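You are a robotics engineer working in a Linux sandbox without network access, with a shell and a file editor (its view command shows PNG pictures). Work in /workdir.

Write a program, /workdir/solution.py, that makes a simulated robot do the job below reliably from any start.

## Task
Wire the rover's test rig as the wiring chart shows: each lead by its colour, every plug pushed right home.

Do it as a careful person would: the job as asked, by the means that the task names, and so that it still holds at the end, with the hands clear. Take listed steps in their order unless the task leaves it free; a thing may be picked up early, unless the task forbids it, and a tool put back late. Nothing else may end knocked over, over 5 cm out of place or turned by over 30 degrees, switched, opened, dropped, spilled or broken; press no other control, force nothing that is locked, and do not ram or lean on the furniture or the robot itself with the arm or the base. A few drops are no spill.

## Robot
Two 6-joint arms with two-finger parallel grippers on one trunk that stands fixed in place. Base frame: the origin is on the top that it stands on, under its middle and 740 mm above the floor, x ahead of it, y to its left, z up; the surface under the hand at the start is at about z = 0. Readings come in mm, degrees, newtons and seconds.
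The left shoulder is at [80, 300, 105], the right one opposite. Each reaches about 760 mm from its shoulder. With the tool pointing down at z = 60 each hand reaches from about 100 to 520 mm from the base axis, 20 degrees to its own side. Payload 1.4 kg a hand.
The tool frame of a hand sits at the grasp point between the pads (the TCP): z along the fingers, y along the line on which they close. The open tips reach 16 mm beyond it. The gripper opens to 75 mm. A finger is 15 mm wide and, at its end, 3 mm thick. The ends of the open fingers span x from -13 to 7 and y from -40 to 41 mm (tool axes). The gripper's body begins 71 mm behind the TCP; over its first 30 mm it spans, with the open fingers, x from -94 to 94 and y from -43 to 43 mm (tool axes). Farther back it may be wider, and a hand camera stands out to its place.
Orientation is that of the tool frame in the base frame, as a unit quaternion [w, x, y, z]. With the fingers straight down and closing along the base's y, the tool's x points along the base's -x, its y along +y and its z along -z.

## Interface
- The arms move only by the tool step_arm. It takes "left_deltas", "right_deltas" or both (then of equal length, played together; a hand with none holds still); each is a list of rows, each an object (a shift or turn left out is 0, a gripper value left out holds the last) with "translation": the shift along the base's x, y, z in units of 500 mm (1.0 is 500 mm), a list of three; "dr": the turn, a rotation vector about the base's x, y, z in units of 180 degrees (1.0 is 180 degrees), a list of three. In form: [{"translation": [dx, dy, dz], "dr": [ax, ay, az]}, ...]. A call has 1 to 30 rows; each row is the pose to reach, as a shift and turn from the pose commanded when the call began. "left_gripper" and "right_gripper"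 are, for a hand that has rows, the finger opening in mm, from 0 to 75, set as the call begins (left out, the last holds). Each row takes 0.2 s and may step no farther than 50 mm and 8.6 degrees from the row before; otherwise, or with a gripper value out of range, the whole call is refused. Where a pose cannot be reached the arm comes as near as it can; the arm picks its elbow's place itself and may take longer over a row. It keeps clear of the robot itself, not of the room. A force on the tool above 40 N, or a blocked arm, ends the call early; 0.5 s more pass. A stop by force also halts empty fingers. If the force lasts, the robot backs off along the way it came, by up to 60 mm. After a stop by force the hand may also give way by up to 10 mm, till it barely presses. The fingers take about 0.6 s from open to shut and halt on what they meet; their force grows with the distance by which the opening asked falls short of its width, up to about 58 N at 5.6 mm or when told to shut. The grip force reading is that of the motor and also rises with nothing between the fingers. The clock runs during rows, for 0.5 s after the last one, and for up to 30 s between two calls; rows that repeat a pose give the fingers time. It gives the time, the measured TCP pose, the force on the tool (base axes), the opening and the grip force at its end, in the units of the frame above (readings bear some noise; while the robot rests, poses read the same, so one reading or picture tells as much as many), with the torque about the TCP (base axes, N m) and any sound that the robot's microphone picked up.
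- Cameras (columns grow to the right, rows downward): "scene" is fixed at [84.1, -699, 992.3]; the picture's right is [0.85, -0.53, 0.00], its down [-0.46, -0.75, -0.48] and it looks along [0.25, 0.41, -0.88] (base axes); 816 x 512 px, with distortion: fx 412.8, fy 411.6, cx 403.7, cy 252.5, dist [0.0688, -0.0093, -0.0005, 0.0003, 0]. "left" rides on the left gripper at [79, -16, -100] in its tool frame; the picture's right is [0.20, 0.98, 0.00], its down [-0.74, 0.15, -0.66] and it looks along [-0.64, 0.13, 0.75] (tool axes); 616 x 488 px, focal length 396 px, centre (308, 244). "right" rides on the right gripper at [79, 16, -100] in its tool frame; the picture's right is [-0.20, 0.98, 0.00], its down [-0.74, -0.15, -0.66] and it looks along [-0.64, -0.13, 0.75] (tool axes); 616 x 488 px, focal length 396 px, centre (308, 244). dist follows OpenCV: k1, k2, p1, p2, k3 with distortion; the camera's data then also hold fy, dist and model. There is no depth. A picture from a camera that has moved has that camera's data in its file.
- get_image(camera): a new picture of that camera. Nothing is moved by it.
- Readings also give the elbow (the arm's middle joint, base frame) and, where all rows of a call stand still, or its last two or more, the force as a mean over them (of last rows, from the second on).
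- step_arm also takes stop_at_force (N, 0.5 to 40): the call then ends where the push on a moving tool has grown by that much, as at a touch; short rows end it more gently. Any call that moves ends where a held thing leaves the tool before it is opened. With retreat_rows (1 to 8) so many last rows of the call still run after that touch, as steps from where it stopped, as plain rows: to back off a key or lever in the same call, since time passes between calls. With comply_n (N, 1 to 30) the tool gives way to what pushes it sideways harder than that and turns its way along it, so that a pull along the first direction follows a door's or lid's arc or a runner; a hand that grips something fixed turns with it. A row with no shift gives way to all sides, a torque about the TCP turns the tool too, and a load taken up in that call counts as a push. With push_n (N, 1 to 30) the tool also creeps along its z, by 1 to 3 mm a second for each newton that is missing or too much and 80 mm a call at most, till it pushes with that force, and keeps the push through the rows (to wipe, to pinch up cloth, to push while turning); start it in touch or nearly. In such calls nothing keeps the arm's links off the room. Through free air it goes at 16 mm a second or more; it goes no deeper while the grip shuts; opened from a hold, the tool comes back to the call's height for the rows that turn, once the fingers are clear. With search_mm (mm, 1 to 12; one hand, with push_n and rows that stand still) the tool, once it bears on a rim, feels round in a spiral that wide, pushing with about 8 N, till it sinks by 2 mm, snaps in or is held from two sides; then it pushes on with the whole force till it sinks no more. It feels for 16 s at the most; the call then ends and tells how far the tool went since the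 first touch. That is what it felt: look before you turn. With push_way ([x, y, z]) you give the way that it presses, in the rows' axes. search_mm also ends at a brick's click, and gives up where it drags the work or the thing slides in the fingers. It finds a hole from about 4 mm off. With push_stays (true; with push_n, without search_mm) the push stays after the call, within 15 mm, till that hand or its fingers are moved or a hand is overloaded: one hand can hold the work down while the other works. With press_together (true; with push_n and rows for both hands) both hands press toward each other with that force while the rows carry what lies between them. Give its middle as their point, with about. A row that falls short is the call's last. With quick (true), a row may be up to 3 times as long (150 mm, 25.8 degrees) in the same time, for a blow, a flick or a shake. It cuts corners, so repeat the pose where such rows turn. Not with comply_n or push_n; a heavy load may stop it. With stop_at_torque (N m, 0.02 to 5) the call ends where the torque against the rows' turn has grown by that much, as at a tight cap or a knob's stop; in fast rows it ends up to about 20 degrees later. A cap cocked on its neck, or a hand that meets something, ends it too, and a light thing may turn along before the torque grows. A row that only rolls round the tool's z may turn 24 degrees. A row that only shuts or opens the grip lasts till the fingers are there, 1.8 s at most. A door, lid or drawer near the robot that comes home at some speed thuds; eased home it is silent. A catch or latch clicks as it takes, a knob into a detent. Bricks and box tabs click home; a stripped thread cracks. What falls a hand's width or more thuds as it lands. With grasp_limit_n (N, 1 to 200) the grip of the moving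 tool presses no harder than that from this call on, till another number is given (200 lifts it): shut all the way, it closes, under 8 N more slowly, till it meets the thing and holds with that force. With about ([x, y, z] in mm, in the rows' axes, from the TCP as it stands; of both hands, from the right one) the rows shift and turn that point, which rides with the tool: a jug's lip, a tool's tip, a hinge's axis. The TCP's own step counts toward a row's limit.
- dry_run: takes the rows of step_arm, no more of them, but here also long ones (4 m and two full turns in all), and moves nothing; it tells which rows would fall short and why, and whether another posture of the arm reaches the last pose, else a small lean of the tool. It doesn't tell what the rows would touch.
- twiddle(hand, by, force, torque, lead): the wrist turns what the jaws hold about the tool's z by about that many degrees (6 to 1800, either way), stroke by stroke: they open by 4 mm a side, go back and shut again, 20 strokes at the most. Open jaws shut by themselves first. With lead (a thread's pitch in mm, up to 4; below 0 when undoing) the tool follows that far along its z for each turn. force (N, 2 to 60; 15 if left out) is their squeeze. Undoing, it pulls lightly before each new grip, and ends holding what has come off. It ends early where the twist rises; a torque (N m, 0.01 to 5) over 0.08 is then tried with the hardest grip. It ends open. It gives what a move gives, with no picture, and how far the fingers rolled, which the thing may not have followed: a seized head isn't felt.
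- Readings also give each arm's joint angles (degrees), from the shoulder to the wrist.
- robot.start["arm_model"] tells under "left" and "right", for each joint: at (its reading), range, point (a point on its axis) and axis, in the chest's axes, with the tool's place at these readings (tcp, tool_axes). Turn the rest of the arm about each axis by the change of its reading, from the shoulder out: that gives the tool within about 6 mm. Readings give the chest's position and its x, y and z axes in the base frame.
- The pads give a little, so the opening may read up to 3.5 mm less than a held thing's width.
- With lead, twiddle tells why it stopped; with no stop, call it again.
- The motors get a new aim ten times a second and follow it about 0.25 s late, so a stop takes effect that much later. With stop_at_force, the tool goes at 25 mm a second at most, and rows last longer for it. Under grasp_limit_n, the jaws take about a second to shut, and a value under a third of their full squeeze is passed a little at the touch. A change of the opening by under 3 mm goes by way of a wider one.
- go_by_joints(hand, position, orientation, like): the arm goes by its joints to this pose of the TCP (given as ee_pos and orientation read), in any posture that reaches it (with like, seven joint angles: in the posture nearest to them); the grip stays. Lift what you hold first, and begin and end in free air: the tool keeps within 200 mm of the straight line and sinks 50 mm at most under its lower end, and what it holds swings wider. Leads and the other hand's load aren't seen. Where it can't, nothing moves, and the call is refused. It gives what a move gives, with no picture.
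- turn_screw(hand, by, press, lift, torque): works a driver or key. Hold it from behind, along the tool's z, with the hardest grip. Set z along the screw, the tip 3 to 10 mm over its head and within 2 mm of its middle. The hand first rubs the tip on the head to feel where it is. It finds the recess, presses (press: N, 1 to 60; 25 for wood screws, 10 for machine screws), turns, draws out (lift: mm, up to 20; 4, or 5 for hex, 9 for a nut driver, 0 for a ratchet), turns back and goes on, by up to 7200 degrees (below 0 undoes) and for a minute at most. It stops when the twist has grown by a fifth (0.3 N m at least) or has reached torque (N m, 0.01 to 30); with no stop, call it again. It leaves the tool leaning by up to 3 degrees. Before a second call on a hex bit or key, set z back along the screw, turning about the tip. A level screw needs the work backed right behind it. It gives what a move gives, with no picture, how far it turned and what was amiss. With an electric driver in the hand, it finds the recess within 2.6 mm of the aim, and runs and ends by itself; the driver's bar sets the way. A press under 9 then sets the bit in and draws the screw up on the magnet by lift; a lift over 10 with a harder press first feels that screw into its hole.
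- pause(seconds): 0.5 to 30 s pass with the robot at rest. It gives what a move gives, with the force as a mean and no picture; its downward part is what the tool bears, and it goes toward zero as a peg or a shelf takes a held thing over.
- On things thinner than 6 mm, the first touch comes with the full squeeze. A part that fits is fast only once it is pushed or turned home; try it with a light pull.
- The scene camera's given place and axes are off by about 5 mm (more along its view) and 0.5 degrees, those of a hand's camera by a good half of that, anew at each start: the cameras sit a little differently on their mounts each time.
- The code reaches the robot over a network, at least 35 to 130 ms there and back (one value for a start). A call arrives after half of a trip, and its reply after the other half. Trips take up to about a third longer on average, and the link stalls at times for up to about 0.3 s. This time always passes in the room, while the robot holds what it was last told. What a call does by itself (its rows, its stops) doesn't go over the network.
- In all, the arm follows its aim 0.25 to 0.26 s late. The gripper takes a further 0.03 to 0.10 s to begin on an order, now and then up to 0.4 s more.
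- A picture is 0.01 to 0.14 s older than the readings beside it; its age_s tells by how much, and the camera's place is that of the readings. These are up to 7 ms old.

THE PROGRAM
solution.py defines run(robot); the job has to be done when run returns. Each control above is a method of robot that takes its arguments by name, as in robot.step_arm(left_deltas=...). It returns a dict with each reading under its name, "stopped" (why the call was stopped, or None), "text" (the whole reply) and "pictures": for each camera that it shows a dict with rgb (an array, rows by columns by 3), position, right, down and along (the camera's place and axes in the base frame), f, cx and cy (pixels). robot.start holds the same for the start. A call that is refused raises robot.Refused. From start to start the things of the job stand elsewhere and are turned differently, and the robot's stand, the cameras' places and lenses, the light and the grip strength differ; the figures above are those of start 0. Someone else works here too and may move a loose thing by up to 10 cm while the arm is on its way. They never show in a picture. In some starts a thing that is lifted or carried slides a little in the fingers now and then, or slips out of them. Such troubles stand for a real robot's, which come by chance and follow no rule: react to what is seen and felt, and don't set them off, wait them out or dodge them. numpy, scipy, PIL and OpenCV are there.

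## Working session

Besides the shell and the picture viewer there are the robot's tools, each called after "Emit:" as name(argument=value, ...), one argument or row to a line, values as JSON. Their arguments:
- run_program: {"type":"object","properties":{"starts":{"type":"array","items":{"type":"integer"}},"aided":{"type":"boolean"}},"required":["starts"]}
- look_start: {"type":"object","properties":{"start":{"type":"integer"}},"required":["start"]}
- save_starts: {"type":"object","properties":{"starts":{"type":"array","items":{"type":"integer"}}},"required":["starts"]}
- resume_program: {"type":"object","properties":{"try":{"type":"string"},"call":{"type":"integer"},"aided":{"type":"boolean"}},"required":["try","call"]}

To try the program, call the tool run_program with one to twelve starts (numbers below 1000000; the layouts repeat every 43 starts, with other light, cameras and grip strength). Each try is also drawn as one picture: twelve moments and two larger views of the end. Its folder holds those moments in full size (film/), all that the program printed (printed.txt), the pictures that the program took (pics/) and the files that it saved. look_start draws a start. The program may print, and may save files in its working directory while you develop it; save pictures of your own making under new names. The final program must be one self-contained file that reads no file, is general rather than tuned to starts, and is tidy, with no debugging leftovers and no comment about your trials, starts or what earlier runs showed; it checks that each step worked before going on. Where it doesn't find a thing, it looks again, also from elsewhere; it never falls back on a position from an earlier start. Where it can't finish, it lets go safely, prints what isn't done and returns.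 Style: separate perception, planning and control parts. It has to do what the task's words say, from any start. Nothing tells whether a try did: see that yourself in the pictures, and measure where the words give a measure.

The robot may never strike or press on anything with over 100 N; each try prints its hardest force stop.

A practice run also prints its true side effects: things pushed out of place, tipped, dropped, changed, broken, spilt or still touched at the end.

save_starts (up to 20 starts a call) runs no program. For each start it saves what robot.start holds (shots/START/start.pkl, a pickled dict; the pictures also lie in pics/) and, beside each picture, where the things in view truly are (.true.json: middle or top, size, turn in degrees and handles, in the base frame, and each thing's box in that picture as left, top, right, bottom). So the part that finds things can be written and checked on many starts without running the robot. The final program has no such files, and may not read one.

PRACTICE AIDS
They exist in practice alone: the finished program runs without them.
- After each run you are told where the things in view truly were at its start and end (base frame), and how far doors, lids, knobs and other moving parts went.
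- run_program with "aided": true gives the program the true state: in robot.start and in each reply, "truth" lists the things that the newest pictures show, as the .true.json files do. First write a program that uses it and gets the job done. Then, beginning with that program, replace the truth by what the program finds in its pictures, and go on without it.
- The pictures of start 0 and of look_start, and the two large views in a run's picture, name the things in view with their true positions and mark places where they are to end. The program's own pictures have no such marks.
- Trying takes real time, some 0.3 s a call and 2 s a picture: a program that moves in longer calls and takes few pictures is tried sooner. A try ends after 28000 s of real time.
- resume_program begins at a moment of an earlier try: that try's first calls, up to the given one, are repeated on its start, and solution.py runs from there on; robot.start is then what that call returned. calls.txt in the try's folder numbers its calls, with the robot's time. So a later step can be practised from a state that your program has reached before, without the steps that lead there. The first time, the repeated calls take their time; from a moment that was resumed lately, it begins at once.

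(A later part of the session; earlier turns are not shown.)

```bash
cd /workdir && cat src/50_room.py src/35_held.py; ls runs | tail -15; nproc
```

```text
# ======================================================================================
# Planning: the room
# ======================================================================================

LEAD_LENGTH = 292                 # from one plug's grip spot to the other's
ARCH_TOP, TOWING_TOP = 170, 105   # over seated leads, an empty hand and one that tows stay this high
ROOM_LEFT, ROOM_BACK = 600, 725   # the side wall from the rig's middle, the back wall from the robot
TABLE_FRONT = -30
POSTS = [(ORIGIN, 62, 80), (ORIGIN, 30, 900)] + [(FOOT[side], 66, 125) for side in SIDES]
GRIP_OPENING, SOCKET_OPENING = 28, 21     # round a plug on the table, and round one on the rig
BOX_FRONT = 54
RIG_BOXES = ([((-PLATE_HALF, PLATE_FRONT, 0), (PLATE_HALF, PLATE_BACK, PLATE_TOP)),
              ((-HUB_HALF, HUB_FRONT, 0), (HUB_HALF, HUB_BACK, TOP))]
             + [((u - 23, BOX_FRONT, 0), (u + 23, 150, 43)) for u in SOCKETS[5:, 0]])
FINGER_BALLS = np.array([[2, 1, 13, 3], [-5, 1, 13, 3], [-4, 2, 0, 7], [-18, 2, -3, 8], [-4, 4, -18, 10],
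                         [-32, 3, -15, 9], [-46, 4, -27, 11], [-8, 9, -42, 15], [-60, 5, -40, 13]], float)
PARKED_ARM = np.array([[(-100, -100, 0), (100, 100, 450)], [(0, -85, 230), (350, 85, 450)]], float)
HAND_BALLS = np.array([[x, y, -76, 24] for x in (-74, -42, -10) for y in (-22, 22)] + [[-44, 0, -120, 48]], float)


def box_distances(points, boxes):
    """Each point's distance from the nearest of some boxes, below zero inside."""
    low, high = np.array(boxes, float).transpose(1, 0, 2)
    beyond = np.maximum(low - points[:, None], points[:, None] - high)
    return (np.linalg.norm(np.maximum(beyond, 0), axis=2) + np.minimum(beyond.max(axis=2), 0)).min(axis=1)


def line_distances(points, start, end):
    shares = np.clip((points - start) @ (end - start) / max(norm(end - start), 1) ** 2, 0, 1)
    return np.linalg.norm(points - start - np.outer(shares, end - start), axis=1)


def post_distances(points, foot, radius, height):
    out, over = np.linalg.norm(points[:, :2] - foot[:2], axis=1) - radius, points[:, 2] - height
    return np.hypot(np.maximum(out, 0), np.maximum(over, 0)) + np.minimum(np.maximum(out, over), 0)


class Room:
    """What stands on the table, as far as it is known."""

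    def __init__(self, calibration):
        self.calibration = calibration
        self.chart = None
        self.seated = {}
        self.plugs = {colour: [] for colour in COLOURS}
        self.troubles = {colour: [] for colour in COLOURS}

    @property
    def rig(self):
        return self.calibration.rig

    @property
    def likely_chart(self):
        """The chart stands behind the rig and faces the robot."""
        x, y, _ = self.rig.at(RIG_MIDDLE)
        return chart_pose(x + 185, y, -90)

    def anchor(self, colour):
        """The socket that holds this lead, or None."""
        return next((socket for socket, held in self.seated.items() if held == colour), None)

    @contextmanager
    def without(self, socket):
        """The room as it is for a hand that is to grip the plug in a socket."""
        seated, self.seated = self.seated, {other: held for other, held in self.seated.items() if other != socket}
        try:
            yield
        finally:
            self.seated = seated

    @property
    def side_wall(self):
        """How far left there is surely room: the wall stands clear of the rig, and of every lead."""
        return max([self.rig.p[1] + ROOM_LEFT] + [end.middle[1] + 65 for ends in self.plugs.values() for end in ends])

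    def is_open(self, spots):
        """Whether each spot is on the open table, where a loose plug can lie."""
        spots = np.reshape(spots, (-1, 3)) * vec(1, 1, 0)
        gaps = [box_distances(self.rig.local(spots), RIG_BOXES), self._chart_distances(spots) - 10,
                self._post_distances(spots), spots[:, 0] - TABLE_FRONT, ROOM_BACK - spots[:, 0],
                self.rig.p[1] + ROOM_LEFT + 60 - spots[:, 1]]
        return np.min(gaps, axis=0) > 10

    def in_sight(self, eye, spot):
        points = np.linspace(eye, spot + 5 * UP, 50)
        return np.min([self._chart_distances(points), self._rig_distances(points, 1), self._post_distances(points)]) > 0

    def distances(self, points):
        """How far points are from the rig with its seated plugs, the chart, the walls and the robot's posts."""
        return np.min([self._rig_distances(points), self._chart_distances(points) - 12, self._post_distances(points),
                       self.side_wall - points[:, 1], ROOM_BACK - points[:, 0]], axis=0)

    def gaps(self, side, q, towing=False, opening=GRIP_OPENING):
        """The gap round an arm, and how far it is over the leads on the table and on the rig."""
        fingers = FINGER_BALLS + vec(0, BODY_RADIUS if towing else opening / 2, 0, 0)
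        hand = np.vstack([fingers, fingers * vec(1, -1, 1, 1), HAND_BALLS, vec(86, 17 * MIRROR[side], -108, 26)])
        (shoulder, elbow, knuckle, wrist), tool = skeleton(side, q)
        true_tool = self.calibration.tool(side, q)
        middles = np.vstack([true_tool.at(hand[:, :3]), elbow, (elbow + knuckle) / 2, knuckle, wrist])
        radii = np.r_[hand[:, 3], 55, 35, 50, 45]
        other_arm = PARKED_ARM + FOOT[side] * vec(1, -1, 1)
        over_table = middles[:, 2] - radii
        as_read = tool.at(hand[:, :3])
        own_body = np.minimum(line_distances(as_read, shoulder, elbow) - 35, self._post_distances(as_read) - 5)
        gap = min((np.minimum(self.distances(middles), box_distances(middles, other_arm)) - radii).min(),
                  (own_body - hand[:, 3]).min(),
                  (over_table + np.where(radii < 20, 20, 0)).min())
        headroom = over_table.min() - 15
        if towing:
            plug = true_tool.at(GRIP_POINT[None])
            headroom = min(headroom, min(self.distances(plug)[0], plug[0, 2] - 5) - 34)
        if self.seated:
            ends = SOCKETS[list(self.seated)]
            arches = [(ends.min(axis=0) - 15, np.r_[ends.max(axis=0)[:2] + 15, TOWING_TOP if towing else ARCH_TOP])]
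            headroom = min(headroom, (box_distances(self.rig.local(middles), arches) - radii).min())
        return float(gap), float(headroom)

    def free_near(self, sockets):
        """Whether a lead in these sockets could fall over another socket that is still free."""
        free = [i for i in range(len(SOCKETS)) if i not in self.seated and i not in sockets]
        return bool((line_distances(SOCKETS[free], SOCKETS[sockets[0]], SOCKETS[sockets[-1]]) < 100).any())

    def crowding(self, colour, spot):
        """How far a spot is from the other loose leads."""
        points = [np.linspace(ends[0].tip, ends[-1].tip if len(ends) > 1 else ends[0].point(200), 60)
                  for other, ends in self.plugs.items() if other != colour and ends]
        return np.linalg.norm(np.vstack(points)[:, :2] - spot[:2], axis=1).min() if points else np.inf

    def note_trouble(self, plug):
        self.troubles[plug.colour].append(plug.middle)

    def trouble(self, plug, within=30):
        """How often a plug of this colour could not be taken at about this spot."""
        return sum(norm(spot - plug.middle) < within for spot in self.troubles[plug.colour])

    def _rig_distances(self, points, first_box=0):
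        plugs = [(SOCKETS[i] - 7, SOCKETS[i] + vec(7, 7, 38)) for i in self.seated]
        return box_distances(self.rig.local(points), RIG_BOXES[first_box:] + plugs)

    @staticmethod
    def _post_distances(points):
        return np.min([post_distances(points, *post) for post in POSTS], axis=0)

    def _chart_distances(self, points):
        if self.chart is None:
            return box_distances(self.likely_chart.local(points), [((-300, -25, -99), (300, 200, CHART_HEIGHT))])
        return box_distances(self.chart.local(points), [((-CHART_HALF, 0, -99), (CHART_HALF, 170, CHART_HEIGHT))])


# ======================================================================================
# Perception: a plug in the hand
# ======================================================================================
# A held plug is told in the tool's frame. Its slant is the angle from the fingers to its pin,
# above zero toward the camera.

GRIP_POINT = vec(1, 0, 10.5)      # between the pads
TIP_BALL, FRONT_RIM = PIN_RADIUS - PIN_LENGTH, 0.8
# Edges as the camera sees them from behind: place, radius, angle round from the camera's side, and kind.
FLANK, RIM, BALL = range(3)
EDGES = np.array([(s, r, way * 90, FLANK) for way in (-1, 1) for s, r in
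                  [(s, 6) for s in range(2, 25, 3)] + [(31, 3.2), (33, 2.95), (35, 2.7), (-11, 1.75), (-9, 1.75)]]
                 + [(FRONT_RIM, 6, angle, RIM) for angle in range(-66, 67, 11)]
                 + [(28, 4.5, angle, RIM) for angle in (-110, -60, -30, 0, 30, 60, 110)]
                 + [(36, 2.55, angle, RIM) for angle in (-120, -40, 0, 40, 120)]
                 + [(TIP_BALL, PIN_RADIUS, angle, BALL) for angle in (-55, -30, -10, 10, 30, 55)])
GAPS = np.arange(-1.5, 7, 0.25)
# What each sign of a standing plug counts: at its front rim, its shoulder, the far side of that, and its flanks.
SIGN_WEIGHTS = np.array([[4.8, 2.7, 2.6, 0.9],        # any edge
                         [1.5, 3.2, 1.2, 1.0],        # an edge of the plug's colour
                         [2.1, 1.3, 0.2, 0.7],        # a crease in that colour
                         [0.8, 0.4, 0.0, 0.9],        # a drop in that colour
                         [0.5, -0.5, 1.3, 0.8],       # that colour inside the edge
                         [-1.1, 1.9, -1.4, -0.5]])    # that colour outside it


def slant_of(held):
    return float(angle_of(held.axis[0], held.axis[2]))


def grip_spot(held):
    """How far behind its front the pads hold a plug."""
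    return GRIP_SPOT + (held.middle - GRIP_POINT) @ held.axis


def uprighted(axes, held):
    """The tool axes nearest to these that point a held plug straight down."""
    return rot(np.degrees(np.cross(axes @ held.axis, -UP))) @ axes


def edge_pixels(view, middles, axes):
    """For each of many placings of a plug in the hand, pixels on its edges and the outward normals there."""
    behind, radius, angle, kind = EDGES.T[:, :, None]
    axis = axes[:, None]
    centres = middles[:, None] + (GRIP_SPOT - behind) * axis
    sight = units(centres - view.mount.p)
    aside = units(np.cross(sight, axis))
    spindle = np.where(kind == BALL, sight, axis)
    radial = cos(angle) * np.cross(aside, spindle) + sin(angle) * aside
    points = centres + radius * radial
    pixels = view.project(points, view.mount)
    tangents = np.where(kind == FLANK, axis, np.cross(spindle, radial))
    normals = units(view.project(points + 0.1 * tangents, view.mount) - pixels)[..., ::-1] * vec(1, -1)
    outward = (normals * (pixels - view.project(centres, view.mount))).sum(axis=-1, keepdims=True) > 0
    return pixels, np.where(outward, normals, -normals)


def edge_strength(views, pixels, normals, step):
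    """The change of colour across edges at these pixels, as a mean over pictures."""
    return np.mean([np.linalg.norm(read(view.smooth, pixels + step * normals)
                                   - read(view.smooth, pixels - step * normals), axis=-1) for view in views], axis=0)


def edge_match(view, held):
    """How strongly a picture shows the edges of a held plug."""
    return np.minimum(edge_strength([view], *edge_pixels(view, held.middle[None], held.axis[None]), 0.7), 30).mean()


def fit_held(views, colour, pivot, doubt, slants=range(-24, 57, 4), slide=14):
    """A plug that sits alike in all these pictures: within about `doubt` of the pivot, and `slide` along its axis.

    Its score is the share of its edges that are seen.
    """
    sight = unit((pivot - views[0].mount.p) * vec(1, 0, 1))

    def placed(x):
        slant, along, aside, skew, away = np.atleast_2d(x).T[:, :, None]
        axes = sin(slant) * vec(1, 0, 0) + cos(slant) * UP + sin(skew) * vec(0, 1, 0)
        return pivot + along * axes + aside * vec(0, 1, 0) + away * doubt * sight, axes

    aways = (-1.5, 0, 1.5) if doubt > 1 else (0,)
    tries = np.array(list(product(slants, np.arange(-slide, slide, 0.7), (-0.8, 0, 0.8), [0], aways)))
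    scores = [np.minimum(edge_strength(views, *edge_pixels(views[0], *placed(some)), 1.5), 40).mean(axis=1)
              for some in np.split(tries, len(slants))]
    x = tries[np.argmax(scores)]
    for reach in (3, 2, 1.5, 1.5):
        (pixels,), (normals,) = edge_pixels(views[0], *placed(x))
        offsets = np.linspace(-reach, reach, 31)
        profiles = edge_strength(views, pixels + offsets[:, None, None] * normals, normals, 0.7)
        best = offsets[profiles.argmax(axis=0)]
        weights = ramp(profiles.max(axis=0), 4, 20) * (np.abs(best) < reach)

        def misfit(x):
            misses = ((edge_pixels(views[0], *placed(x))[0][0] - pixels) * normals).sum(axis=1) - best
            return np.r_[weights * misses / 0.6, x[2:]]
        x = least_squares(misfit, x, loss="soft_l1").x
    (middle,), (axis,) = placed(x)
    return Plug(colour, middle, unit(axis), float((weights * (np.abs(best) < 1.2)).mean()))


def gap_evidence(view, colour, hole):
    """How well a picture shows a plug that stands proud of its socket by each of the GAPS."""
    places = np.array(list(product((-0.5, 0, 0.5), GAPS)))
    middles = hole + np.outer(places[:, 0], view.tool.R[:, 1]) + np.outer(places[:, 1] + GRIP_SPOT, UP)
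    pixels, normals = edge_pixels(view, view.tool.local(middles), np.tile(-view.tool.R[2], (len(places), 1)))

    def at(image, outward=0.):
        return read(image, pixels + outward * normals)

    others = np.max([colour_map(view, other) for other in COLOURS if other not in (colour, "white")], axis=0)
    paint = 1 - others if colour == "white" else colour_map(view, colour)
    own = at(paint, -2) * (1 - at(others, 2))
    blend = view.light @ np.float32(BLENDS[colour])
    edge = ramp(edge_strength([view], pixels, normals, 0.8), 5, 40)
    crease = ramp(np.linalg.norm(at(view.light, -0.8) - at(view.light, 0.8), axis=-1), 0.05, 0.35)
    drop = np.tanh(2 * np.maximum(at(blend, -1) - at(blend, 1), 0))
    signs = np.array([edge, own * edge, own * crease, own * drop, at(paint, -2), at(paint, 2)]) * at(view.clear)
    behind, _, angle, kind = EDGES.T
    shoulder, near = (behind == 28) & (kind == RIM), np.abs(angle) < 90
    parts = (behind == FRONT_RIM, shoulder & near, shoulder & ~near, (behind > 0) & (kind == FLANK))
    scores = sum(weights @ signs[:, :, part].mean(axis=2) for weights, part in zip(SIGN_WEIGHTS.T, parts))
    return scores.reshape(-1, len(GAPS)).max(axis=0)


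def standing_gap(evidence):
    """How far a plug stands proud of its socket, by the evidence of some pictures; None if it is not made out."""
    shown = [scores for scores in evidence if scores.max() > 7.5]
    return float(GAPS[np.argmax(np.sum(shown, axis=0))]) if shown else None


def lead_at_foot(views, colours, hole):
    """The lead of one of these colours that runs under the rim of a seated plug, and the way to it; or None."""
    ways = list(product(range(0, 360, 15), (4, 5.5, 7), (0, 0.025, 0.05)))
    lines = np.array([[level(yaw) * (offset - bend * along ** 2) + level(yaw + 90) * along + UP * 1.7
                       for along in range(-11, 12, 2)] for yaw, offset, bend in ways])
    seen, shown = np.zeros(lines.shape[:2]), dict.fromkeys(colours, 0.)
    for view in views:
        sight = view.camera.p - hole - lines
        rays = lines + np.multiply.outer(np.arange(0, 33, 4), sight / sight[..., 2:])
        past_plug = np.linalg.norm(rays[..., :2], axis=-1).min(axis=0) > BODY_RADIUS + 0.5
        seen += past_plug * view.sample(view.clear, hole + lines)
        grey = view.sample(view.grey, hole + lines)
        bright = ramp(grey / (np.percentile(grey[past_plug], 25) + 5), 1.7, 2.5)
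        for colour in colours:
            paint = view.sample(colour_map(view, colour), hole + lines) * (bright if colour == "white" else 1)
            shown[colour] += past_plug * paint
    fits = [(share, colour, level(yaw)) for colour in colours for (yaw, *_), share in zip(ways, (
        (shown[colour] / (seen + 0.5)) ** 2 * seen).sum(axis=1) / (seen.sum(axis=1) + 2 * len(views) + 1))]
    share, colour, way = max(fits, key=lambda fit: fit[0], default=(0, None, None))
    return (colour, way) if share > 0.18 else None


047_start6
047_start8
047_start9
048_start23
048_start24
048_start25
048_start27
048_start30
048_start32
048_start34
048_start35
048_start36
048_start38
048_start39
048_start41
2
```

```bash
cd /workdir && cat dev/tr.py dev/hooks.py; grep -n "" runs/048_start38/log.txt | sed -n '1,400p' | cut -c1-190 | tail -230
```

```text
import builtins
_log=None
def say(*a):
    global _log
    _log=_log or open('log.txt','w'); builtins.print(f'[{Dev.calls}]',*a,file=_log,flush=True)
T0=_time.time()
def clock(): return 't%.0f w%.0f c%.0f'%(Dev.job.link.reply['time'],_time.time()-T0,_time.process_time())
def print(*a): say('**',*a,clock()); builtins.print(f'[{Dev.calls}]',*a)
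def hs(h): return 'slant %.1f s %.1f x %.1f y %.1f sc %.2f'%(slant_of(h),grip_spot(h),h.middle[0]+(10.5-h.middle[2])*h.axis[0]/h.axis[2],h.middle[1],h.score)
def rl(p): return Dev.room.rig.local(p).round(0)
_short=short
def short(x):
    if isinstance(x,Layout): return f'L({SOCKET_NAMES[x.socket]} end {rl(x.free_end.middle)[:2]} land {rl(x.landing)[:2]})'
    if isinstance(x,Plug): return f'{x.colour}{x.middle.round(0)} rig{rl(x.middle)[:2]} y{x.yaw:.0f} d{x.dip:.0f} s{x.score:.2f}'
    return _short(x) if not isinstance(x,(tuple,list)) else '['+' '.join(short(y) for y in x[:6])+']'
def true_gaps():
    return ' '.join('%s%.1f'%(t['name'][0],t['centre'][2]-51) for t in Dev.truth if t['name'].endswith('jack plug') and 45<t['centre'][2]<66)
_sw=Handler.swivel
def _swivel(self,arm,slant,layout):
    f=Planner.swivel
    def g(s,*a):
        r=f(s,*a); say('  swivel',short(r)); return r
    Planner.swivel=g
    try: _sw(self,arm,slant,layout)
    finally: Planner.swivel=f
Handler.swivel=_swivel
_press=Arm.press
def press(self,point,way,axes):
    for force,step in _press(self,point,way,axes):
        say('      press',way[2],force,'step %.1f depth %.1f'%(step,TOP-self.pose.at(point)[2]),'w',self.opening,'F',self.link.reply[self.side+'_contact_force'],'turn',turn_of(self.pose.R@axes.T)); yield force,step
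Arm.press=press
after(Insertion,'_aim',lambda s,r,tip,goal,w: setattr(s,'note','aim %s h %.1f lean %.1f'%((s._landing(r,tip,goal[2])-goal)[:2],s._read(tip)[2]-goal[2],s.lean)))
after(Insertion,'_lower',lambda s,r,tip,floor: say('    ',s.note,'lower',r,'%.1f'%(s._read(tip)[2]-floor)) if r else setattr(s,'note',s.note+' lag %.1f'%(s.arm.command-s.arm.joints)[1]))
after(Insertion,'_measure_miss',lambda s,r: say('    ',s.note,'miss',r if r is None else s.scout.room.rig.R.T@r,hs(s.held),len(s.views),'lean %.1f'%s.lean))
after(Insertion,'_push',lambda s,r: say('    PUSH',r,s.colour,SOCKET_NAMES[s.socket],hs(s.held),clock()))
after(Insertion,'_approach',lambda s,r: say('    approach',hs(s.held),'turn %.0f'%wrap(heading(-r[:,0])-heading(s.scout.room.rig.R[:,1]))))
_il=Insertion.look
def il(s):
    first=s.held is None; r=_il(s)
    if first: say('   sits',s.plug_sits_well(),hs(s.held))
    return r
Insertion.look=il
after(Scout,'gap_seen',lambda s,r,arm,k: say('    gap',SOCKET_NAMES[k],s.room.seated[k],r,'true',true_gaps()))
Dev.audit=False
_gaps=Scout.seated_gaps
def gaps(s):
    Dev.audit=True; r=_gaps(s); Dev.audit=False; say('AUDIT',r,'true',true_gaps(),clock()); return r
Scout.seated_gaps=gaps
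after(Arm,'grip_firmly',lambda s,r: None if s.holds_plug else say('   grip',s.opening,s.squeeze,'at',s.pose.at(GRIP_POINT)))
after(Scout,'register',lambda s,r,v: None if r or (v.sample(v.clear,s.room.rig.at(MARKS[None]))>.9).sum()<5 else say('   (not registered)'))
after(Scout,'read_chart',lambda s,r: say('chart',s.room.chart.p,'%.0f'%heading(s.room.chart.R[:,0]),r))
after(Scout,'calibrate',lambda s,r: say('rig',s.room.rig.p,'%.0f'%heading(s.room.rig.R[:,0]),s.worker.side,clock()))
after(Scout,'find_rig_again',lambda s,r: say('rig',s.room.rig.p,'%.0f'%heading(s.room.rig.R[:,0])))
after(Scout,'search',lambda s,r,cols,*a: [say('search',short(s.room.plugs[c])) for c in cols])
trace(Handler,'pick','lay_down','lay_out','unplug','put_down','push_again'); trace(Job,'reseat','rearrange','lay_out_anew'); trace(Insertion,'sweep')
_init=Job.__init__
def _job(self,robot):
    Dev.job=self; _init(self,Spy(robot)); Dev.room=self.room
Job.__init__=_job
def capped(f):
    def g(self,*a):
        if _time.time()>DEADLINE or Dev.setbacks>=MAX_SETBACKS: raise GiveUp('dev cap')
        return f(self,*a)
    return g
Dev.setbacks=0
after(Job,'recover',lambda s,r,*a: setattr(Dev,'setbacks',Dev.setbacks+1))
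Job.first_end=capped(Job.first_end); Job.second_end=capped(Job.second_end)
Insertion.note=''
def lead_truth(col):
    p=[t for t in Dev.truth if t['name']==col+' jack plug' and 50<t['centre'][2]<58]; l=[t for t in Dev.truth if t['name']==col+' patch lead']
    tw=wrap(p[0]['yaw']+p[1]['yaw']-2*heading(np.subtract(p[0]['centre'],p[1]['centre']))) if len(p)==2 else np.nan
    return 'twist %.0f yaws %s z %s'%(tw,[t['yaw'] for t in p],l and (l[0]['centre'][2],l[0]['top_z']))
def heights(): return ' '.join('%s%.0f'%(t['name'][0],t['centre'][2]) for t in Dev.truth if t['name'].endswith('patch lead') and t['centre'][2]>25)
after(Job,'second_end',lambda s,r,c: say('WIRED',c,lead_truth(c),'|',heights()))
after(Handler,'look_under',lambda s,r,a,c,k: say('UNDER',SOCKET_NAMES[k],r[0],r[1] and (r[1][0],round(heading(s.room.rig.R.T@r[1][1]))),'true',true_gaps()))
after(Scout,'rig_stands',lambda s,r,a: say('   rig stands',r))
after(Planner,'stroke',lambda s,r,*a: say('  stroke',a,r and r[1]))
after(Handler,'turn',lambda s,r,arm,col,k,angle: say('TURN',col,angle,lead_truth(col),'|',heights(),clock()))
after(Scout,'_lock_on',lambda s,r,v,n: say('lock',n,r,s.room.rig.p))
Job.reseat=capped(Job.reseat)

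# ---------------------------------------------------------------- development hooks
import pickle, os, time as _time
np.set_printoptions(precision=1,suppress=True,linewidth=220)
class Dev:
    n=0; rigs=[]; views=[]; truth=[]; link=None; calls=0
def say(*a): print(f'[{Dev.calls}]',*a)
class Spy:
    def __init__(s,r): s._r=r; s.start=r.start; s.Refused=r.Refused
    def __getattr__(s,k):
        f=getattr(s._r,k)
        def g(**a):
            Dev.calls+=1; r=f(**a)
            if k=='get_image': Dev.truth=r.get('truth') or []; Dev.rigs=Dev.rigs or [t for t in Dev.truth if t['name']=='test rig']
            for l in r.get('text','').splitlines():
                if k!='dry_run' and ('heard' in l or 'reach' in l): say('   !',l[:200])
            if r.get('stopped'): say('   ! stopped',r['stopped'])
            return r
        return g
_look=Arm.look
def look(self):
    v=_look(self); import traceback
    d=dict(rgb=cv2.imencode('.png',v.rgb.astype('u1'))[1],f=v.f,centre=v.centre,side=v.side,joints=v.joints,mount=(v.mount.p,v.mount.R),opening=v.opening,
           tool=(v.tool.p,v.tool.R),state=self.calibration.state.copy(),truth=Dev.truth,who=[f.name for f in traceback.extract_stack()[-5:-1]],call=Dev.calls)
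    os.makedirs('views',exist_ok=True); pickle.dump(d,open(f'views/{Dev.calls:04d}.pkl','wb')); return v
Arm.look=look
def true_plugs(col,cal=None):
    out=[]
    for t in Dev.truth:
        if t['name']==col+' jack plug':
            a,b=t['yaw']+90,t['tilt']; out.append((vec(*t['centre']),vec(sin(b)*cos(a),sin(b)*sin(a),cos(b))))
    return out
def trace(cls,*names):
    for n in names:
        def wrap_(f,n=n):
            def g(self,*a,**k):
                say('>',n,*[short(x) for x in a]); t=_time.process_time()
                try: r=f(self,*a,**k)
                except Setback as e: say('  SETBACK in',n,e); raise
                if r is not None: say('  <',n,short(r),'%.0fs'%(_time.process_time()-t))
                return r
            return g
        setattr(cls,n,wrap_(getattr(cls,n)))
def short(x):
    if isinstance(x,Plug): return f'{x.colour}{x.middle} y{x.yaw:.0f} d{x.dip:.0f} s{x.score:.2f}'
    if isinstance(x,Arm): return x.side
    if isinstance(x,Grasp): return f'G({x.side} t{x.tilt} {"away" if x.pin_away else "toward"})'
    if isinstance(x,Swivel): return f'S({Dev.room.rig.local(x.corner)} y{x.yaw:.0f} a{x.slant:.0f} t{x.last_tilt})'
    if isinstance(x,Pose): return f'P({x.p})'
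    if isinstance(x,View): return 'view'
    if isinstance(x,(tuple,list)): return '['+' '.join(short(y) for y in x[:6])+']'
    if isinstance(x,float): return '%.2f'%x
    return str(x)[:60]
def true_rig():
    r=Dev.rig_truth; return Pose(vec(*r['centre'][:2],0)+rot_z(r['yaw'])@[0,-60,0],rot_z(r['yaw']))
def held_true(arm,col,fresh=True):
    "true centre (s=11) and pin direction of the held plug, in my world frame"
    if fresh: arm.link.robot.get_image(camera=arm.side); Dev.calls-=0
    P=arm.pose; W=Dev.room.rig@true_rig().inverse()
    for t in Dev.truth:
        if t['name']==col+' jack plug' and norm(W.at(vec(*t['centre']))-P.p)<45:
            f=level(heading(np.cross(P.R[:,1],UP))); return W.at(vec(*t['centre'])),t['tilt'],f
def held_truth(arm,col,msg=''):
    r=held_true(arm,col); P=arm.pose
    if r is None: return say('   truth',msg,'not seen; w',arm.opening)
    tilt=angle_of(P.R[:,2]@r[2],-P.R[2,2]); say('   truth',msg,'centre in tool',P.local(r[0]),'slant %.0f (or %.0f)'%(tilt-r[1],tilt+r[1]),'w',arm.opening,arm.squeeze)
def set_world(room,robot):
    T=[t for t in (robot.start.get('truth') or [])+Dev.rigs if t['name']=='test rig']; Dev.room=room
    if T: Dev.rig_truth=T[0]; say('rig error',room.rig.p-true_rig().p,'%.1f'%wrap(heading(room.rig.R[:,0])-T[0]['yaw']))
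def after(cls,name,fn):
    f=getattr(cls,name)
    def g(self,*a,**k):
        r=f(self,*a,**k); fn(self,r,*a); return r
    setattr(cls,name,g)
91:[381]     approach slant 8.4 s 14.1 x 9.6 y 0.6 sc 0.90 turn -0
92:[395]      aim [-0.4 -0.7] h 9.8 lean 3.1 lag 1.4 miss [ 4.9 -2.8  0. ] slant 9.4 s 16.2 x 8.0 y 0.3 sc 0.80 3 lean 1.2
93:[404]      aim [-0.3  0.1] h 4.2 lean 0.7 lower True -0.3
94:[405]       press -1.0 3 step 3.0 depth 5.2 w 11.0 F [2.6, 0.4, 6.2] turn [ 0.1 -0.2 -0. ]
95:[406]       press -1.0 7 step 3.8 depth 8.9 w 11.0 F [-1.7, 3.7, 12.0] turn [-0.4  0.2 -0.3]
96:[407]    ! heard: snap
97:[407]       press -1.0 11 step 4.2 depth 13.1 w 11.0 F [1.9, 2.3, 11.2] turn [ 0.3 -0.4 -0.1]
98:[408]       press -1.0 15 step 1.6 depth 14.7 w 11.0 F [0.5, -0.5, 22.0] turn [-0.3 -0.   0.1]
99:[409]       press -1.0 19 step 0.0 depth 14.7 w 11.0 F [1.3, 2.2, 23.5] turn [ 0.2 -0.5 -0.2]
100:[410]     PUSH True green D slant 9.4 s 16.2 x 8.0 y 0.3 sc 0.80 t607 w1358 c38
101:[413]     gap D green -0.5 true y0.0 y0.0 g0.0
102:[418] search [green[ 243. -364.    7.] rig[197.  20.] y-20 d13 s0.92]
103:[418] search [green[ 243. -364.    7.] rig[197.  20.] y-20 d13 s0.92]
104:[418] > rearrange green[ 243. -364.    7.] rig[197.  20.] y-20 d13 s0.92 3
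105:[418] > pick right green[ 243. -364.    7.] rig[197.  20.] y-20 d13 s0.92 G(right t0 away)
106:[431]   < pick [green[ 243. -365.    6.] rig[197.  21.] y-20 d7 s0.88 G(right t0 away)] 1s
107:[431] > lay_down right green[ 243. -365.    6.] rig[197.  21.] y-20 d7 s0.88 G(right t0 away) green[ 271. -395.    6.] rig[230.  45.] y-63 d-0 s0.00
108:[436] WIRED green twist nan yaws [-78.0] z (62.0, 103.0) | y64 g62
109:[438] search [green[ 268. -398.    4.] rig[233.  41.] y-41 d3 s0.87]
110:[438] search [green[ 268. -398.    4.] rig[233.  41.] y-41 d3 s0.87]
111:[438] > pick right green[ 268. -398.    4.] rig[233.  41.] y-41 d3 s0.87 G(right t28 away)
112:[449]   < pick [green[ 268. -400.    6.] rig[235.  41.] y-41 d-0 s0.80 G(right t28 away)] 1s
113:[449]   swivel S([  0.  -28.   18.5] y6 a-61 t35)
114:[472]    sits True slant 9.7 s 14.6 x 7.6 y 0.3 sc 0.73
115:[474]     approach slant 9.4 s 14.1 x 8.0 y 0.4 sc 0.84 turn -0
116:[485]      aim [-0.5 -1.4] h 8.6 lean 1.3 lag 2.0 miss [ 4.4 -1.1  0. ] slant 10.2 s 15.7 x 6.7 y 0.1 sc 0.86 3 lean 0.8
117:[495]      aim [0.1 0.3] h 4.9 lean 0.6 lower True -1.1
118:[496]       press -1.0 3 step 3.8 depth 6.8 w 10.9 F [5.9, 2.8, 5.1] turn [-0.   0.1  0. ]
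119:[497]       press -1.0 7 step 1.7 depth 8.5 w 10.9 F [4.7, 2.2, 10.0] turn [ 0.1 -0.4  0. ]
120:[498]    ! heard: snap
121:[498]       press -1.0 11 step 5.1 depth 13.6 w 10.9 F [-2.1, -1.5, 14.4] turn [ 0.  -0.1 -0.3]
122:[499]       press -1.0 15 step 0.1 depth 13.7 w 10.9 F [0.3, -0.3, 23.6] turn [-0.2 -0.1  0.1]
123:[500]     PUSH True green RANGE SENSOR slant 10.2 s 15.7 x 6.7 y 0.1 sc 0.86 t731 w1672 c46
124:[503]     gap RANGE SENSOR green 0.0 true y0.0 y0.0 g0.0 g0.0
125:[504] > push_again right green 3
126:[514]       press -1.0 3 step 0.3 depth 14.5 w 10.9 F [-1.8, 1.0, 12.1] turn [ 0.2 -0.1  0.4]
127:[515]       press -1.0 7 step 1.0 depth 15.5 w 10.9 F [-1.1, -0.3, 16.5] turn [0.  0.1 0. ]
128:[516]       press -1.0 11 step 0.3 depth 15.8 w 11.0 F [0.5, 1.9, 21.4] turn [-0.1  0.1 -0.1]
129:[517]       press -1.0 15 step -0.3 depth 15.5 w 11.0 F [-0.2, 4.6, 20.6] turn [ 0.4 -0.7  0. ]
130:[521]     gap D green 0.75 true y0.0 y0.0 g0.0 g0.0
131:[522]   < push_again 0.75 1s
132:[522] WIRED green twist -106 yaws [86.0, -78.0] z (75.0, 108.0) | y64 g75
133:[522] search [white[184. 361.   5.] rig[-530.   39.] y159 d0 s0.96 white[464. 260.   4.] rig[-400.  306.] y-20 d0 s0.91]
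134:[522] > pick left white[464. 260.   4.] rig[-400.  306.] y-20 d0 s0.91 G(left t7 away)
135:[537]   < pick [white[462. 263.   4.] rig[-403.  305.] y-21 d-0 s0.96 G(left t7 away)] 1s
136:[537] > lay_down left white[462. 263.   4.] rig[-403.  305.] y-21 d-0 s0.96 G(left t7 away) white[257.  67.   6.] rig[-230.   80.] y-20 d-0 s0.00
137:[542] search [white[257.  67.   6.] rig[-230.   80.] y-20 d-0 s0.00 white[184. 361.   5.] rig[-530.   39.] y159 d0 s0.96]
138:[542] > pick right white[257.  67.   6.] rig[-230.   80.] y-20 d-0 s0.00 G(right t28 away)
139:[547]    (not registered)
140:[555]   < pick [white[262.  54.   8.] rig[-217.   84.] y-45 d-0 s0.54 G(right t28 away)] 5s
141:[555] > lay_out right L(LIGHT STRIP end [264.  54.] land [340. 100.]) 335
142:[558]   swivel S([170.  10.   0.] y81 a-62 t31)
143:[578]    sits True slant 10.6 s 14.0 x 8.4 y 0.4 sc 0.92
144:[580]     approach slant 11.3 s 14.8 x 7.8 y 0.3 sc 0.95 turn -0
145:[594]      aim [ 0.4 -1.1] h 8.7 lean 2.2 lag 1.8 miss [ 4.3 -3.2  0. ] slant 11.6 s 15.6 x 7.1 y 0.2 sc 0.93 3 lean 0.9
146:[605]      aim [0.2 0.2] h 5.1 lean 0.3 lower True -0.1
147:[606]       press -1.0 3 step 4.1 depth 6.1 w 10.6 F [5.8, 1.6, 5.4] turn [-0.  0.  0.]
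148:[607]       press -1.0 7 step 2.2 depth 8.3 w 10.6 F [3.7, 1.1, 10.3] turn [ 0.  -0.3 -0.2]
149:[608]    ! heard: snap
150:[608]       press -1.0 11 step 4.8 depth 13.0 w 10.6 F [1.1, 0.4, 15.9] turn [-0.2  0.2  0.3]
151:[609]       press -1.0 15 step 0.4 depth 13.4 w 10.6 F [0.2, 1.7, 23.6] turn [-0.1  0.2 -0.2]
152:[610]     PUSH True white LIGHT STRIP slant 11.6 s 15.6 x 7.1 y 0.2 sc 0.93 t907 w2087 c57
153:[613]     gap LIGHT STRIP white 1.0 true y0.0 y0.0 w0.0 g0.0 g0.0
154:[614] > push_again right white 8
155:[627]       press -1.0 3 step 0.6 depth 15.0 w 11.4 F [-1.1, -0.3, 10.4] turn [-0.1 -0.1  0.1]
156:[628]       press -1.0 7 step 0.1 depth 15.1 w 11.4 F [-2.7, 0.5, 14.7] turn [ 0.   0.  -0.1]
157:[629]       press -1.0 11 step 0.2 depth 15.3 w 11.4 F [1.4, 0.5, 19.8] turn [ 0.  0. -0.]
158:[630]       press -1.0 15 step 0.8 depth 16.1 w 11.4 F [0.6, 0.3, 22.5] turn [-0.1  0.2  0.1]
159:[634]     gap LIGHT STRIP white -0.25 true y0.0 y0.0 w0.0 g0.0 g0.0
160:[635]   < push_again -0.25 1s
161:[637] search [white[ 281. -425.    7.] rig[262.  52.] y-54 d19 s0.93]
162:[637] search [white[ 281. -425.    7.] rig[262.  52.] y-54 d19 s0.93]
163:[637] > pick right white[ 281. -425.    7.] rig[262.  52.] y-54 d19 s0.93 G(right t14 away)
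164:[651]   < pick [white[ 281. -426.   11.] rig[262.  51.] y-54 d17 s0.96 G(right t22 away)] 1s
165:[651]   swivel S([170.  10.   0.] y81 a-51 t31)
166:[672]    sits True slant 6.8 s 12.9 x 7.5 y 0.5 sc 0.92
167:[674]     approach slant 6.7 s 12.8 x 7.6 y 0.5 sc 0.90 turn -0
168:[686]      aim [ 0.5 -0.2] h 8.7 lean 2.7 lag 1.5 miss [ 5.6 -3.9  0. ] slant 7.7 s 14.6 x 6.3 y 0.2 sc 0.88 3 lean 0.4
169:[699]      aim [-0.  -0.2] h 4.8 lean 0.4 lower True -0.4
170:[700]       press -1.0 3 step 1.2 depth 3.3 w 11.2 F [4.5, 1.6, 6.0] turn [ 0.1 -0.  -0.1]
171:[701]       press -1.0 7 step 3.9 depth 7.2 w 11.2 F [1.6, -2.0, 9.9] turn [-0.1  0.1 -0.2]
172:[702]       press -1.0 11 step 2.6 depth 9.8 w 11.2 F [3.0, 2.5, 13.2] turn [ 0.1 -0.3 -0.3]
173:[703]    ! heard: snap
174:[703]       press -1.0 15 step 3.4 depth 13.3 w 11.2 F [-1.0, -0.8, 20.4] turn [-0.1 -0.1 -0.3]
175:[704]       press -1.0 19 step 2.5 depth 15.8 w 11.2 F [1.1, -0.4, 24.9] turn [-0.6  0.4  0. ]
176:[705]     PUSH True white C slant 7.7 s 14.6 x 6.3 y 0.2 sc 0.88 t1036 w2401 c62
177:[708]     gap C white -1.0 true y0.0 y0.0 w0.0 w0.0 g0.0 g0.0
178:[709] > push_again right white 8
179:[720]       press -1.0 3 step 0.1 depth 15.2 w 11.2 F [0.1, -0.4, 10.5] turn [ 0.   0.1 -0.2]
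180:[721]       press -1.0 7 step 0.5 depth 15.7 w 11.1 F [2.9, 1.1, 15.0] turn [-0.   0.1  0.2]
181:[722]       press -1.0 11 step 0.1 depth 15.8 w 11.1 F [0.7, 2.2, 19.2] turn [-0.1  0.1 -0. ]
182:[723]       press -1.0 15 step 0.3 depth 16.1 w 11.1 F [0.2, 0.4, 22.8] turn [-0.2  0.2 -0. ]
183:[727]     gap LIGHT STRIP white -0.75 true y0.0 y0.0 w0.0 w0.0 g0.0 g0.0
184:[728]   < push_again -0.75 1s
185:[728] WIRED white twist 29 yaws [55.0, -92.0] z (89.0, 105.0) | y64 w89 g71
186:[728] search [red[ 498. -535.    6.] rig[394. 256.] y-8 d-0 s0.95 red[ 255. -644.    3.] rig[476.   2.] y-116 d1 s0.94]
187:[728] > pick right red[ 255. -644.    3.] rig[476.   2.] y-116 d1 s0.94 G(right t28 away)
188:[730]   SETBACK in pick the red plug is not where it was seen
189:[730] ** Trying again: the red plug is not where it was seen. t1073 w2502 c65
190:[732] rig [ 201.8 -170.8    0. ] -84
191:[736] search [red[ 234. -600.    7.] rig[430. -14.] y-137 d0 s0.98 red[ 502. -497.    5.] rig[357. 264.] y-1 d-0 s0.93]
192:[736] > pick right red[ 234. -600.    7.] rig[430. -14.] y-137 d0 s0.98 G(right t28 away)
193:[746]   < pick [red[ 233. -600.    7.] rig[430. -15.] y-137 d-1 s0.89 G(right t28 away)] 1s
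194:[746] > lay_out right L(LEFT MOTOR end [-331.   98.] land [-396.  158.]) 335
195:[749]   swivel S([-120.  -41.    0.] y21 a-63 t35)
196:[769]    sits True slant 14.8 s 16.0 x 8.8 y 0.3 sc 0.92
197:[771]     approach slant 15.0 s 16.3 x 8.7 y 0.3 sc 0.94 turn 15
198:[781]      aim [ 0.7 -1.1] h 7.9 lean 1.3 lag 1.8 miss [ 5.1 -1.6  0. ] slant 15.8 s 17.4 x 7.6 y 0.1 sc 0.96 3 lean 0.7
199:[790]      aim [0.1 0. ] h 2.5 lean 1.2 lower True -0.6
200:[791]       press -1.0 3 step 4.2 depth 6.6 w 11.2 F [6.0, 4.3, 5.7] turn [ 0.   0.2 -0.2]
201:[792]       press -1.0 7 step 2.3 depth 8.9 w 11.2 F [4.2, 3.5, 10.6] turn [ 0.  -0.1  0.1]
202:[793]    ! heard: snap
203:[793]       press -1.0 11 step 4.7 depth 13.6 w 11.2 F [-0.1, -2.4, 14.5] turn [-0.3 -0.1  0.1]
204:[794]       press -1.0 15 step 0.4 depth 14.1 w 11.2 F [0.0, 1.7, 21.9] turn [-0.1 -0.2 -0.1]
205:[795]     PUSH True red LEFT MOTOR slant 15.8 s 17.4 x 7.6 y 0.1 sc 0.96 t1181 w2751 c71
206:[798]     gap LEFT MOTOR red 0.0 true y0.0 y0.0 r0.0 w0.0 w0.0 g0.0 g0.0
207:[802] search [red[198.  89.  14.] rig[-259.   24.] y33 d44 s0.96]
208:[802] search [red[198.  89.  14.] rig[-259.   24.] y33 d44 s0.96]
209:[802] > pick right red[198.  89.  14.] rig[-259.   24.] y33 d44 s0.96 G(right t0 away)
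210:[816]   < pick [red[207.  80.   4.] rig[-249.   32.] y55 d0 s0.79 G(right t28 away)] 1s
211:[816]   swivel S([-120.  -41.    0.] y21 a-62 t35)
212:[838]    sits True slant 1.9 s 12.8 x 7.8 y 0.4 sc 0.91
213:[840]     approach slant 2.6 s 11.8 x 8.3 y 0.5 sc 0.90 turn -0
214:[854]      aim [-1.  -0.8] h 7.9 lean 2.0 lag 2.1 miss [ 5.1 -2.4  0. ] slant 3.2 s 13.1 x 7.5 y 0.3 sc 0.91 3 lean 1.1
215:[867]      aim [0.4 0.2] h 3.4 lean 1.2 lower True -0.8
216:[868]       press -1.0 3 step 2.8 depth 4.3 w 10.6 F [4.6, 3.1, 4.2] turn [ 0.3 -0.2 -0.2]
217:[869]       press -1.0 7 step 2.7 depth 7.0 w 10.6 F [0.1, 1.2, 11.2] turn [ 0.1 -0.3 -0.1]
218:[870]    ! heard: snap
219:[870]       press -1.0 11 step 4.4 depth 11.4 w 10.6 F [0.6, -0.1, 14.5] turn [-0.  -0.1  0.1]
220:[871]       press -1.0 15 step 0.2 depth 11.7 w 10.6 F [2.0, 3.0, 16.9] turn [ 0.4 -0.4 -0.1]
221:[872]       press -1.0 19 step 1.5 depth 13.2 w 10.6 F [1.3, -0.5, 24.3] turn [ 0.1 -0.4  0. ]
222:[873]     PUSH True red B slant 3.2 s 13.1 x 7.5 y 0.3 sc 0.91 t1293 w3074 c77
223:[876]     gap B red -0.25 true y0.0 y0.0 r0.0 r0.0 w0.0 w0.0 g0.0 g0.0
224:[877] > push_again right red 5
225:[886]       press -1.0 3 step 0.3 depth 15.0 w 11.4 F [-0.6, -1.3, 8.0] turn [ 0.2  0.  -0.1]
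226:[887]       press -1.0 7 step 0.3 depth 15.3 w 11.4 F [0.6, 0.7, 14.1] turn [ 0.  -0.2 -0. ]
227:[888]       press -1.0 11 step 0.4 depth 15.8 w 11.4 F [-0.4, 0.1, 17.7] turn [ 0.  -0.1 -0. ]
228:[889]       press -1.0 15 step 0.3 depth 16.0 w 11.4 F [1.1, 2.7, 21.2] turn [ 0.  -0.1 -0.1]
229:[893]     gap LEFT MOTOR red -1.0 true y0.0 y0.0 r0.0 r0.0 w0.0 w0.0 g0.0 g0.0
230:[894]   < push_again -1.00 1s
231:[894] WIRED red twist 4 yaws [122.0, -7.0] z (85.0, 105.0) | y65 r85 w72 g65
232:[894] search [blue[135. 205.   2.] rig[-381.  -26.] y-156 d-0 s0.95 blue[408. 329.   2.] rig[-475.  259.] y20 d0 s0.88]
233:[894] > pick left blue[135. 205.   2.] rig[-381.  -26.] y-156 d-0 s0.95 G(left t0 toward)
234:[897]   SETBACK in pick the blue plug is not where it was seen
235:[897] ** Trying again: the blue plug is not where it was seen. t1331 w3145 c79
236:[903] rig [ 201.6 -170.9    0. ] -84
237:[908] search [blue[399. 320.   3.] rig[-467.  249.] y62 d0 s0.94 blue[179. 129.   2.] rig[-300.   10.] y-159 d-0 s0.84]
238:[908] > pick right blue[179. 129.   2.] rig[-300.   10.] y-159 d-0 s0.84 G(right t7 toward)
239:[920]   < pick [blue[185. 127.   9.] rig[-298.   16.] y-159 d0 s0.95 G(right t0 toward)] 1s
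240:[920] > lay_down right blue[185. 127.   9.] rig[-298.   16.] y-159 d0 s0.95 G(right t0 toward) blue[72. 92.  6.] rig[-275. -100.] y160 d-0 s0.00
241:[925] search [blue[72. 92.  6.] rig[-275. -100.] y160 d-0 s0.00 blue[312. 259.   3.] rig[-416.  156.] y35 d0 s0.00]
242:[925] > pick right blue[72. 92.  6.] rig[-275. -100.] y160 d-0 s0.00 G(right t28 away)
243:[935]   < pick [blue[68. 92.  4.] rig[-276. -105.] y165 d-0 s0.31 G(right t28 away)] 1s
244:[935] > lay_out right L(E end [267.  44.] land [324. 111.]) 335
245:[938]   swivel S([170.  10.   0.] y81 a-62 t31)
246:[957]    sits False slant 1.8 s 9.3 x 11.0 y 1.1 sc 0.37
247:[957]   swivel S([170.  10.   0.] y81 a-45 t31)
248:[975]    sits True slant 39.5 s 20.0 x 13.2 y 0.3 sc 0.93
249:[977]     approach slant 39.7 s 20.0 x 13.2 y 0.3 sc 0.96 turn -29
250:[1020]      aim [-0.5 -2.1] h 9.4 lean 3.7 lower True -0.0
251:[1021]       press 1.0 3 step 5.1 depth -28.1 w 11.3 F [0.5, -0.3, -4.9] turn [ 0.5 -0.6  0.3]
252:[1022]       press 1.0 7 step 12.4 depth -40.5 w 11.3 F [-0.9, -3.8, -3.3] turn [-1.1 -3.   0.1]
253:[1025]     approach slant 39.9 s 20.1 x 12.9 y 0.3 sc 0.91 turn -29
254:[1049]      aim [-0.1 -0.2] h 7.7 lean 3.5 lower True -0.6
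255:[1050]       press 1.0 3 step 2.9 depth -25.3 w 11.3 F [-1.1, -1.0, -3.9] turn [ 0.2 -0.3  0.1]
256:[1051]       press 1.0 7 step 9.9 depth -35.3 w 11.3 F [-0.7, -2.3, -4.7] turn [-0.6 -2.6 -0.2]
257:[1054]     approach slant 39.6 s 20.0 x 13.2 y 0.3 sc 0.88 turn -29
258:[1077]      aim [0.8 0.4] h 8.2 lean 4.0 lower True -0.1
259:[1078]       press 1.0 3 step 2.7 depth -25.6 w 11.3 F [-1.9, -0.8, -3.6] turn [ 0.3 -0.3 -0.1]
260:[1079]       press 1.0 7 step 9.2 depth -34.8 w 11.3 F [-0.1, -4.9, -4.1] turn [-0.2 -2.4 -0.2]
261:[1082]     approach slant 28.5 s 16.1 x 13.6 y 0.4 sc 0.51 turn -30
262:[1105]      aim [0.8 0.9] h 8.7 lean 4.0 lower True -0.4
263:[1106]       press 1.0 3 step 1.7 depth -20.5 w 11.3 F [-2.3, -2.5, -5.1] turn [ 0.1 -0.1  0.1]
264:[1107]       press 1.0 7 step 10.6 depth -31.2 w 11.3 F [-1.6, 0.8, -4.7] turn [ 1.1 -2.9 -0.4]
265:[1108] ** Trying again: the blue plug would not go into socket E. t1627 w3837 c95
266:[1110] > put_down right L(E end [267.  45.] land [324. 112.])
267:[1116] rig [ 201.4 -170.7    0. ] -84
268:[1120] search [blue[ 256. -417.    7.] rig[251.  28.] y153 d1 s0.92]
269:[1120] > pick right blue[ 256. -417.    7.] rig[251.  28.] y153 d1 s0.92 G(right t7 toward)
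270:[1135]   < pick [blue[ 257. -417.    9.] rig[251.  29.] y151 d3 s0.92 G(right t7 toward)] 0s
271:[1135] > lay_down right blue[ 257. -417.    9.] rig[251.  29.] y151 d3 s0.92 G(right t7 toward) blue[ 181. -495.    6.] rig[320. -55.] y160 d-0 s0.00
272:[1140] search [blue[ 181. -495.    6.] rig[320. -55.] y160 d-0 s0.00 blue[ 469. -542.    9.] rig[397. 227.] y-9 d-1 s0.00]
273:[1140] > pick right blue[ 469. -542.    9.] rig[397. 227.] y-9 d-1 s0.00 G(right t28 away)
274:[1142]   SETBACK in pick the blue plug is not where it was seen
275:[1142] ** Trying again: the blue plug is not where it was seen. t1680 w3927 c97
276:[1144] rig [ 201.6 -171.     0. ] -84
277:[1150] search [blue[ 182. -498.    4.] rig[323. -55.] y140 d-0 s0.94]
278:[1150] > pick right blue[ 182. -498.    4.] rig[323. -55.] y140 d-0 s0.94 G(right t7 toward)
279:[1164]   < pick [blue[ 184. -497.    7.] rig[322. -52.] y140 d0 s0.94 G(right t7 toward)] 0s
280:[1164] > lay_down right blue[ 184. -497.    7.] rig[322. -52.] y140 d0 s0.94 G(right t7 toward) blue[ 216. -401.    6.] rig[230. -10.] y120 d-0 s0.00
281:[1169] search [blue[ 216. -401.    6.] rig[230. -10.] y120 d-0 s0.00 blue[ 377. -645.    3.] rig[490. 124.] y-57 d1 s0.00]
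282:[1169] > pick right blue[ 377. -645.    3.] rig[490. 124.] y-57 d1 s0.00 G(right t28 away)
283:[1171]   SETBACK in pick the blue plug is not where it was seen
284:[1171] ** Trying again: the blue plug is not where it was seen. t1729 w3992 c100
285:[1174] rig [ 201.7 -171.     0. ] -84
286:[1178] search [blue[ 226. -420.    4.] rig[250.  -2.] y119 d-0 s0.94]
287:[1178] > pick right blue[ 226. -420.    4.] rig[250.  -2.] y119 d-0 s0.94 G(right t7 toward)
288:[1191]   < pick [blue[ 224. -422.    6.] rig[252.  -4.] y119 d0 s0.94 G(right t7 toward)] 1s
289:[1191] > lay_down right blue[ 224. -422.    6.] rig[252.  -4.] y119 d0 s0.94 G(right t7 toward) blue[ 171. -406.    6.] rig[230. -55.] y100 d-0 s0.00
290:[1196] search [blue[ 171. -406.    6.] rig[230. -55.] y100 d-0 s0.00 blue[ 344. -641.    3.] rig[483.  91.] y-54 d1 s0.00]
291:[1196] > pick right blue[ 344. -641.    3.] rig[483.  91.] y-54 d1 s0.00 G(right t28 away)
292:[1198]   SETBACK in pick the blue plug is not where it was seen
293:[1198] ** Trying again: the blue plug is not where it was seen. t1776 w4058 c102
294:[1201] rig [ 201.7 -171.1    0. ] -84
295:[1220]    (not registered)
296:[1256]    (not registered)
297:[1256] search []
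298:[1256] ** Trying again: the blue lead was not found. t1887 w4190 c109
299:[1259] rig [ 200.4 -170.6    0. ] -83
300:[1278]    (not registered)
301:[1312] search []
302:[1312] ** Trying again: the blue lead was not found. t1997 w4330 c116
303:[1315] rig [ 199.6 -170.1    0. ] -83
304:[1366] search []
305:[1366] ** Trying again: the blue lead was not found. t2101 w4513 c122
306:[1369] rig [ 198.8 -169.8    0. ] -83
307:[1420] search []
308:[1420] ** Trying again: the blue lead was not found. t2205 w4711 c128
309:[1423] rig [ 198.5 -169.8    0. ] -83
310:[1474] search []
311:[1474] ** Trying again: the blue lead was not found. t2308 w4901 c133
312:[1477] rig [ 198.3 -169.7    0. ] -83
313:[1528] search []
314:[1528] ** Trying again: the blue lead was not found. t2410 w5089 c140
315:[1531] rig [ 198.3 -169.9    0. ] -83
316:[1582] search []
317:[1582] ** Trying again: the blue lead was not found. t2514 w5275 c146
318:[1585] rig [ 198.4 -170.     0. ] -83
319:[1595] AUDIT {0: 0.0, 7: 0.0, 3: 0.0, 6: 0.0, 8: 0.25, 2: 0.0, 5: 0.0, 1: 0.25} true y0.0 y0.0 r0.0 r0.0 w0.0 w0.0 g0.0 g0.0 t2548 w5332 c150
320:[1595] ** Not done, since there were too many setbacks. Still to be wired: blue. t2548 w5332 c150
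```

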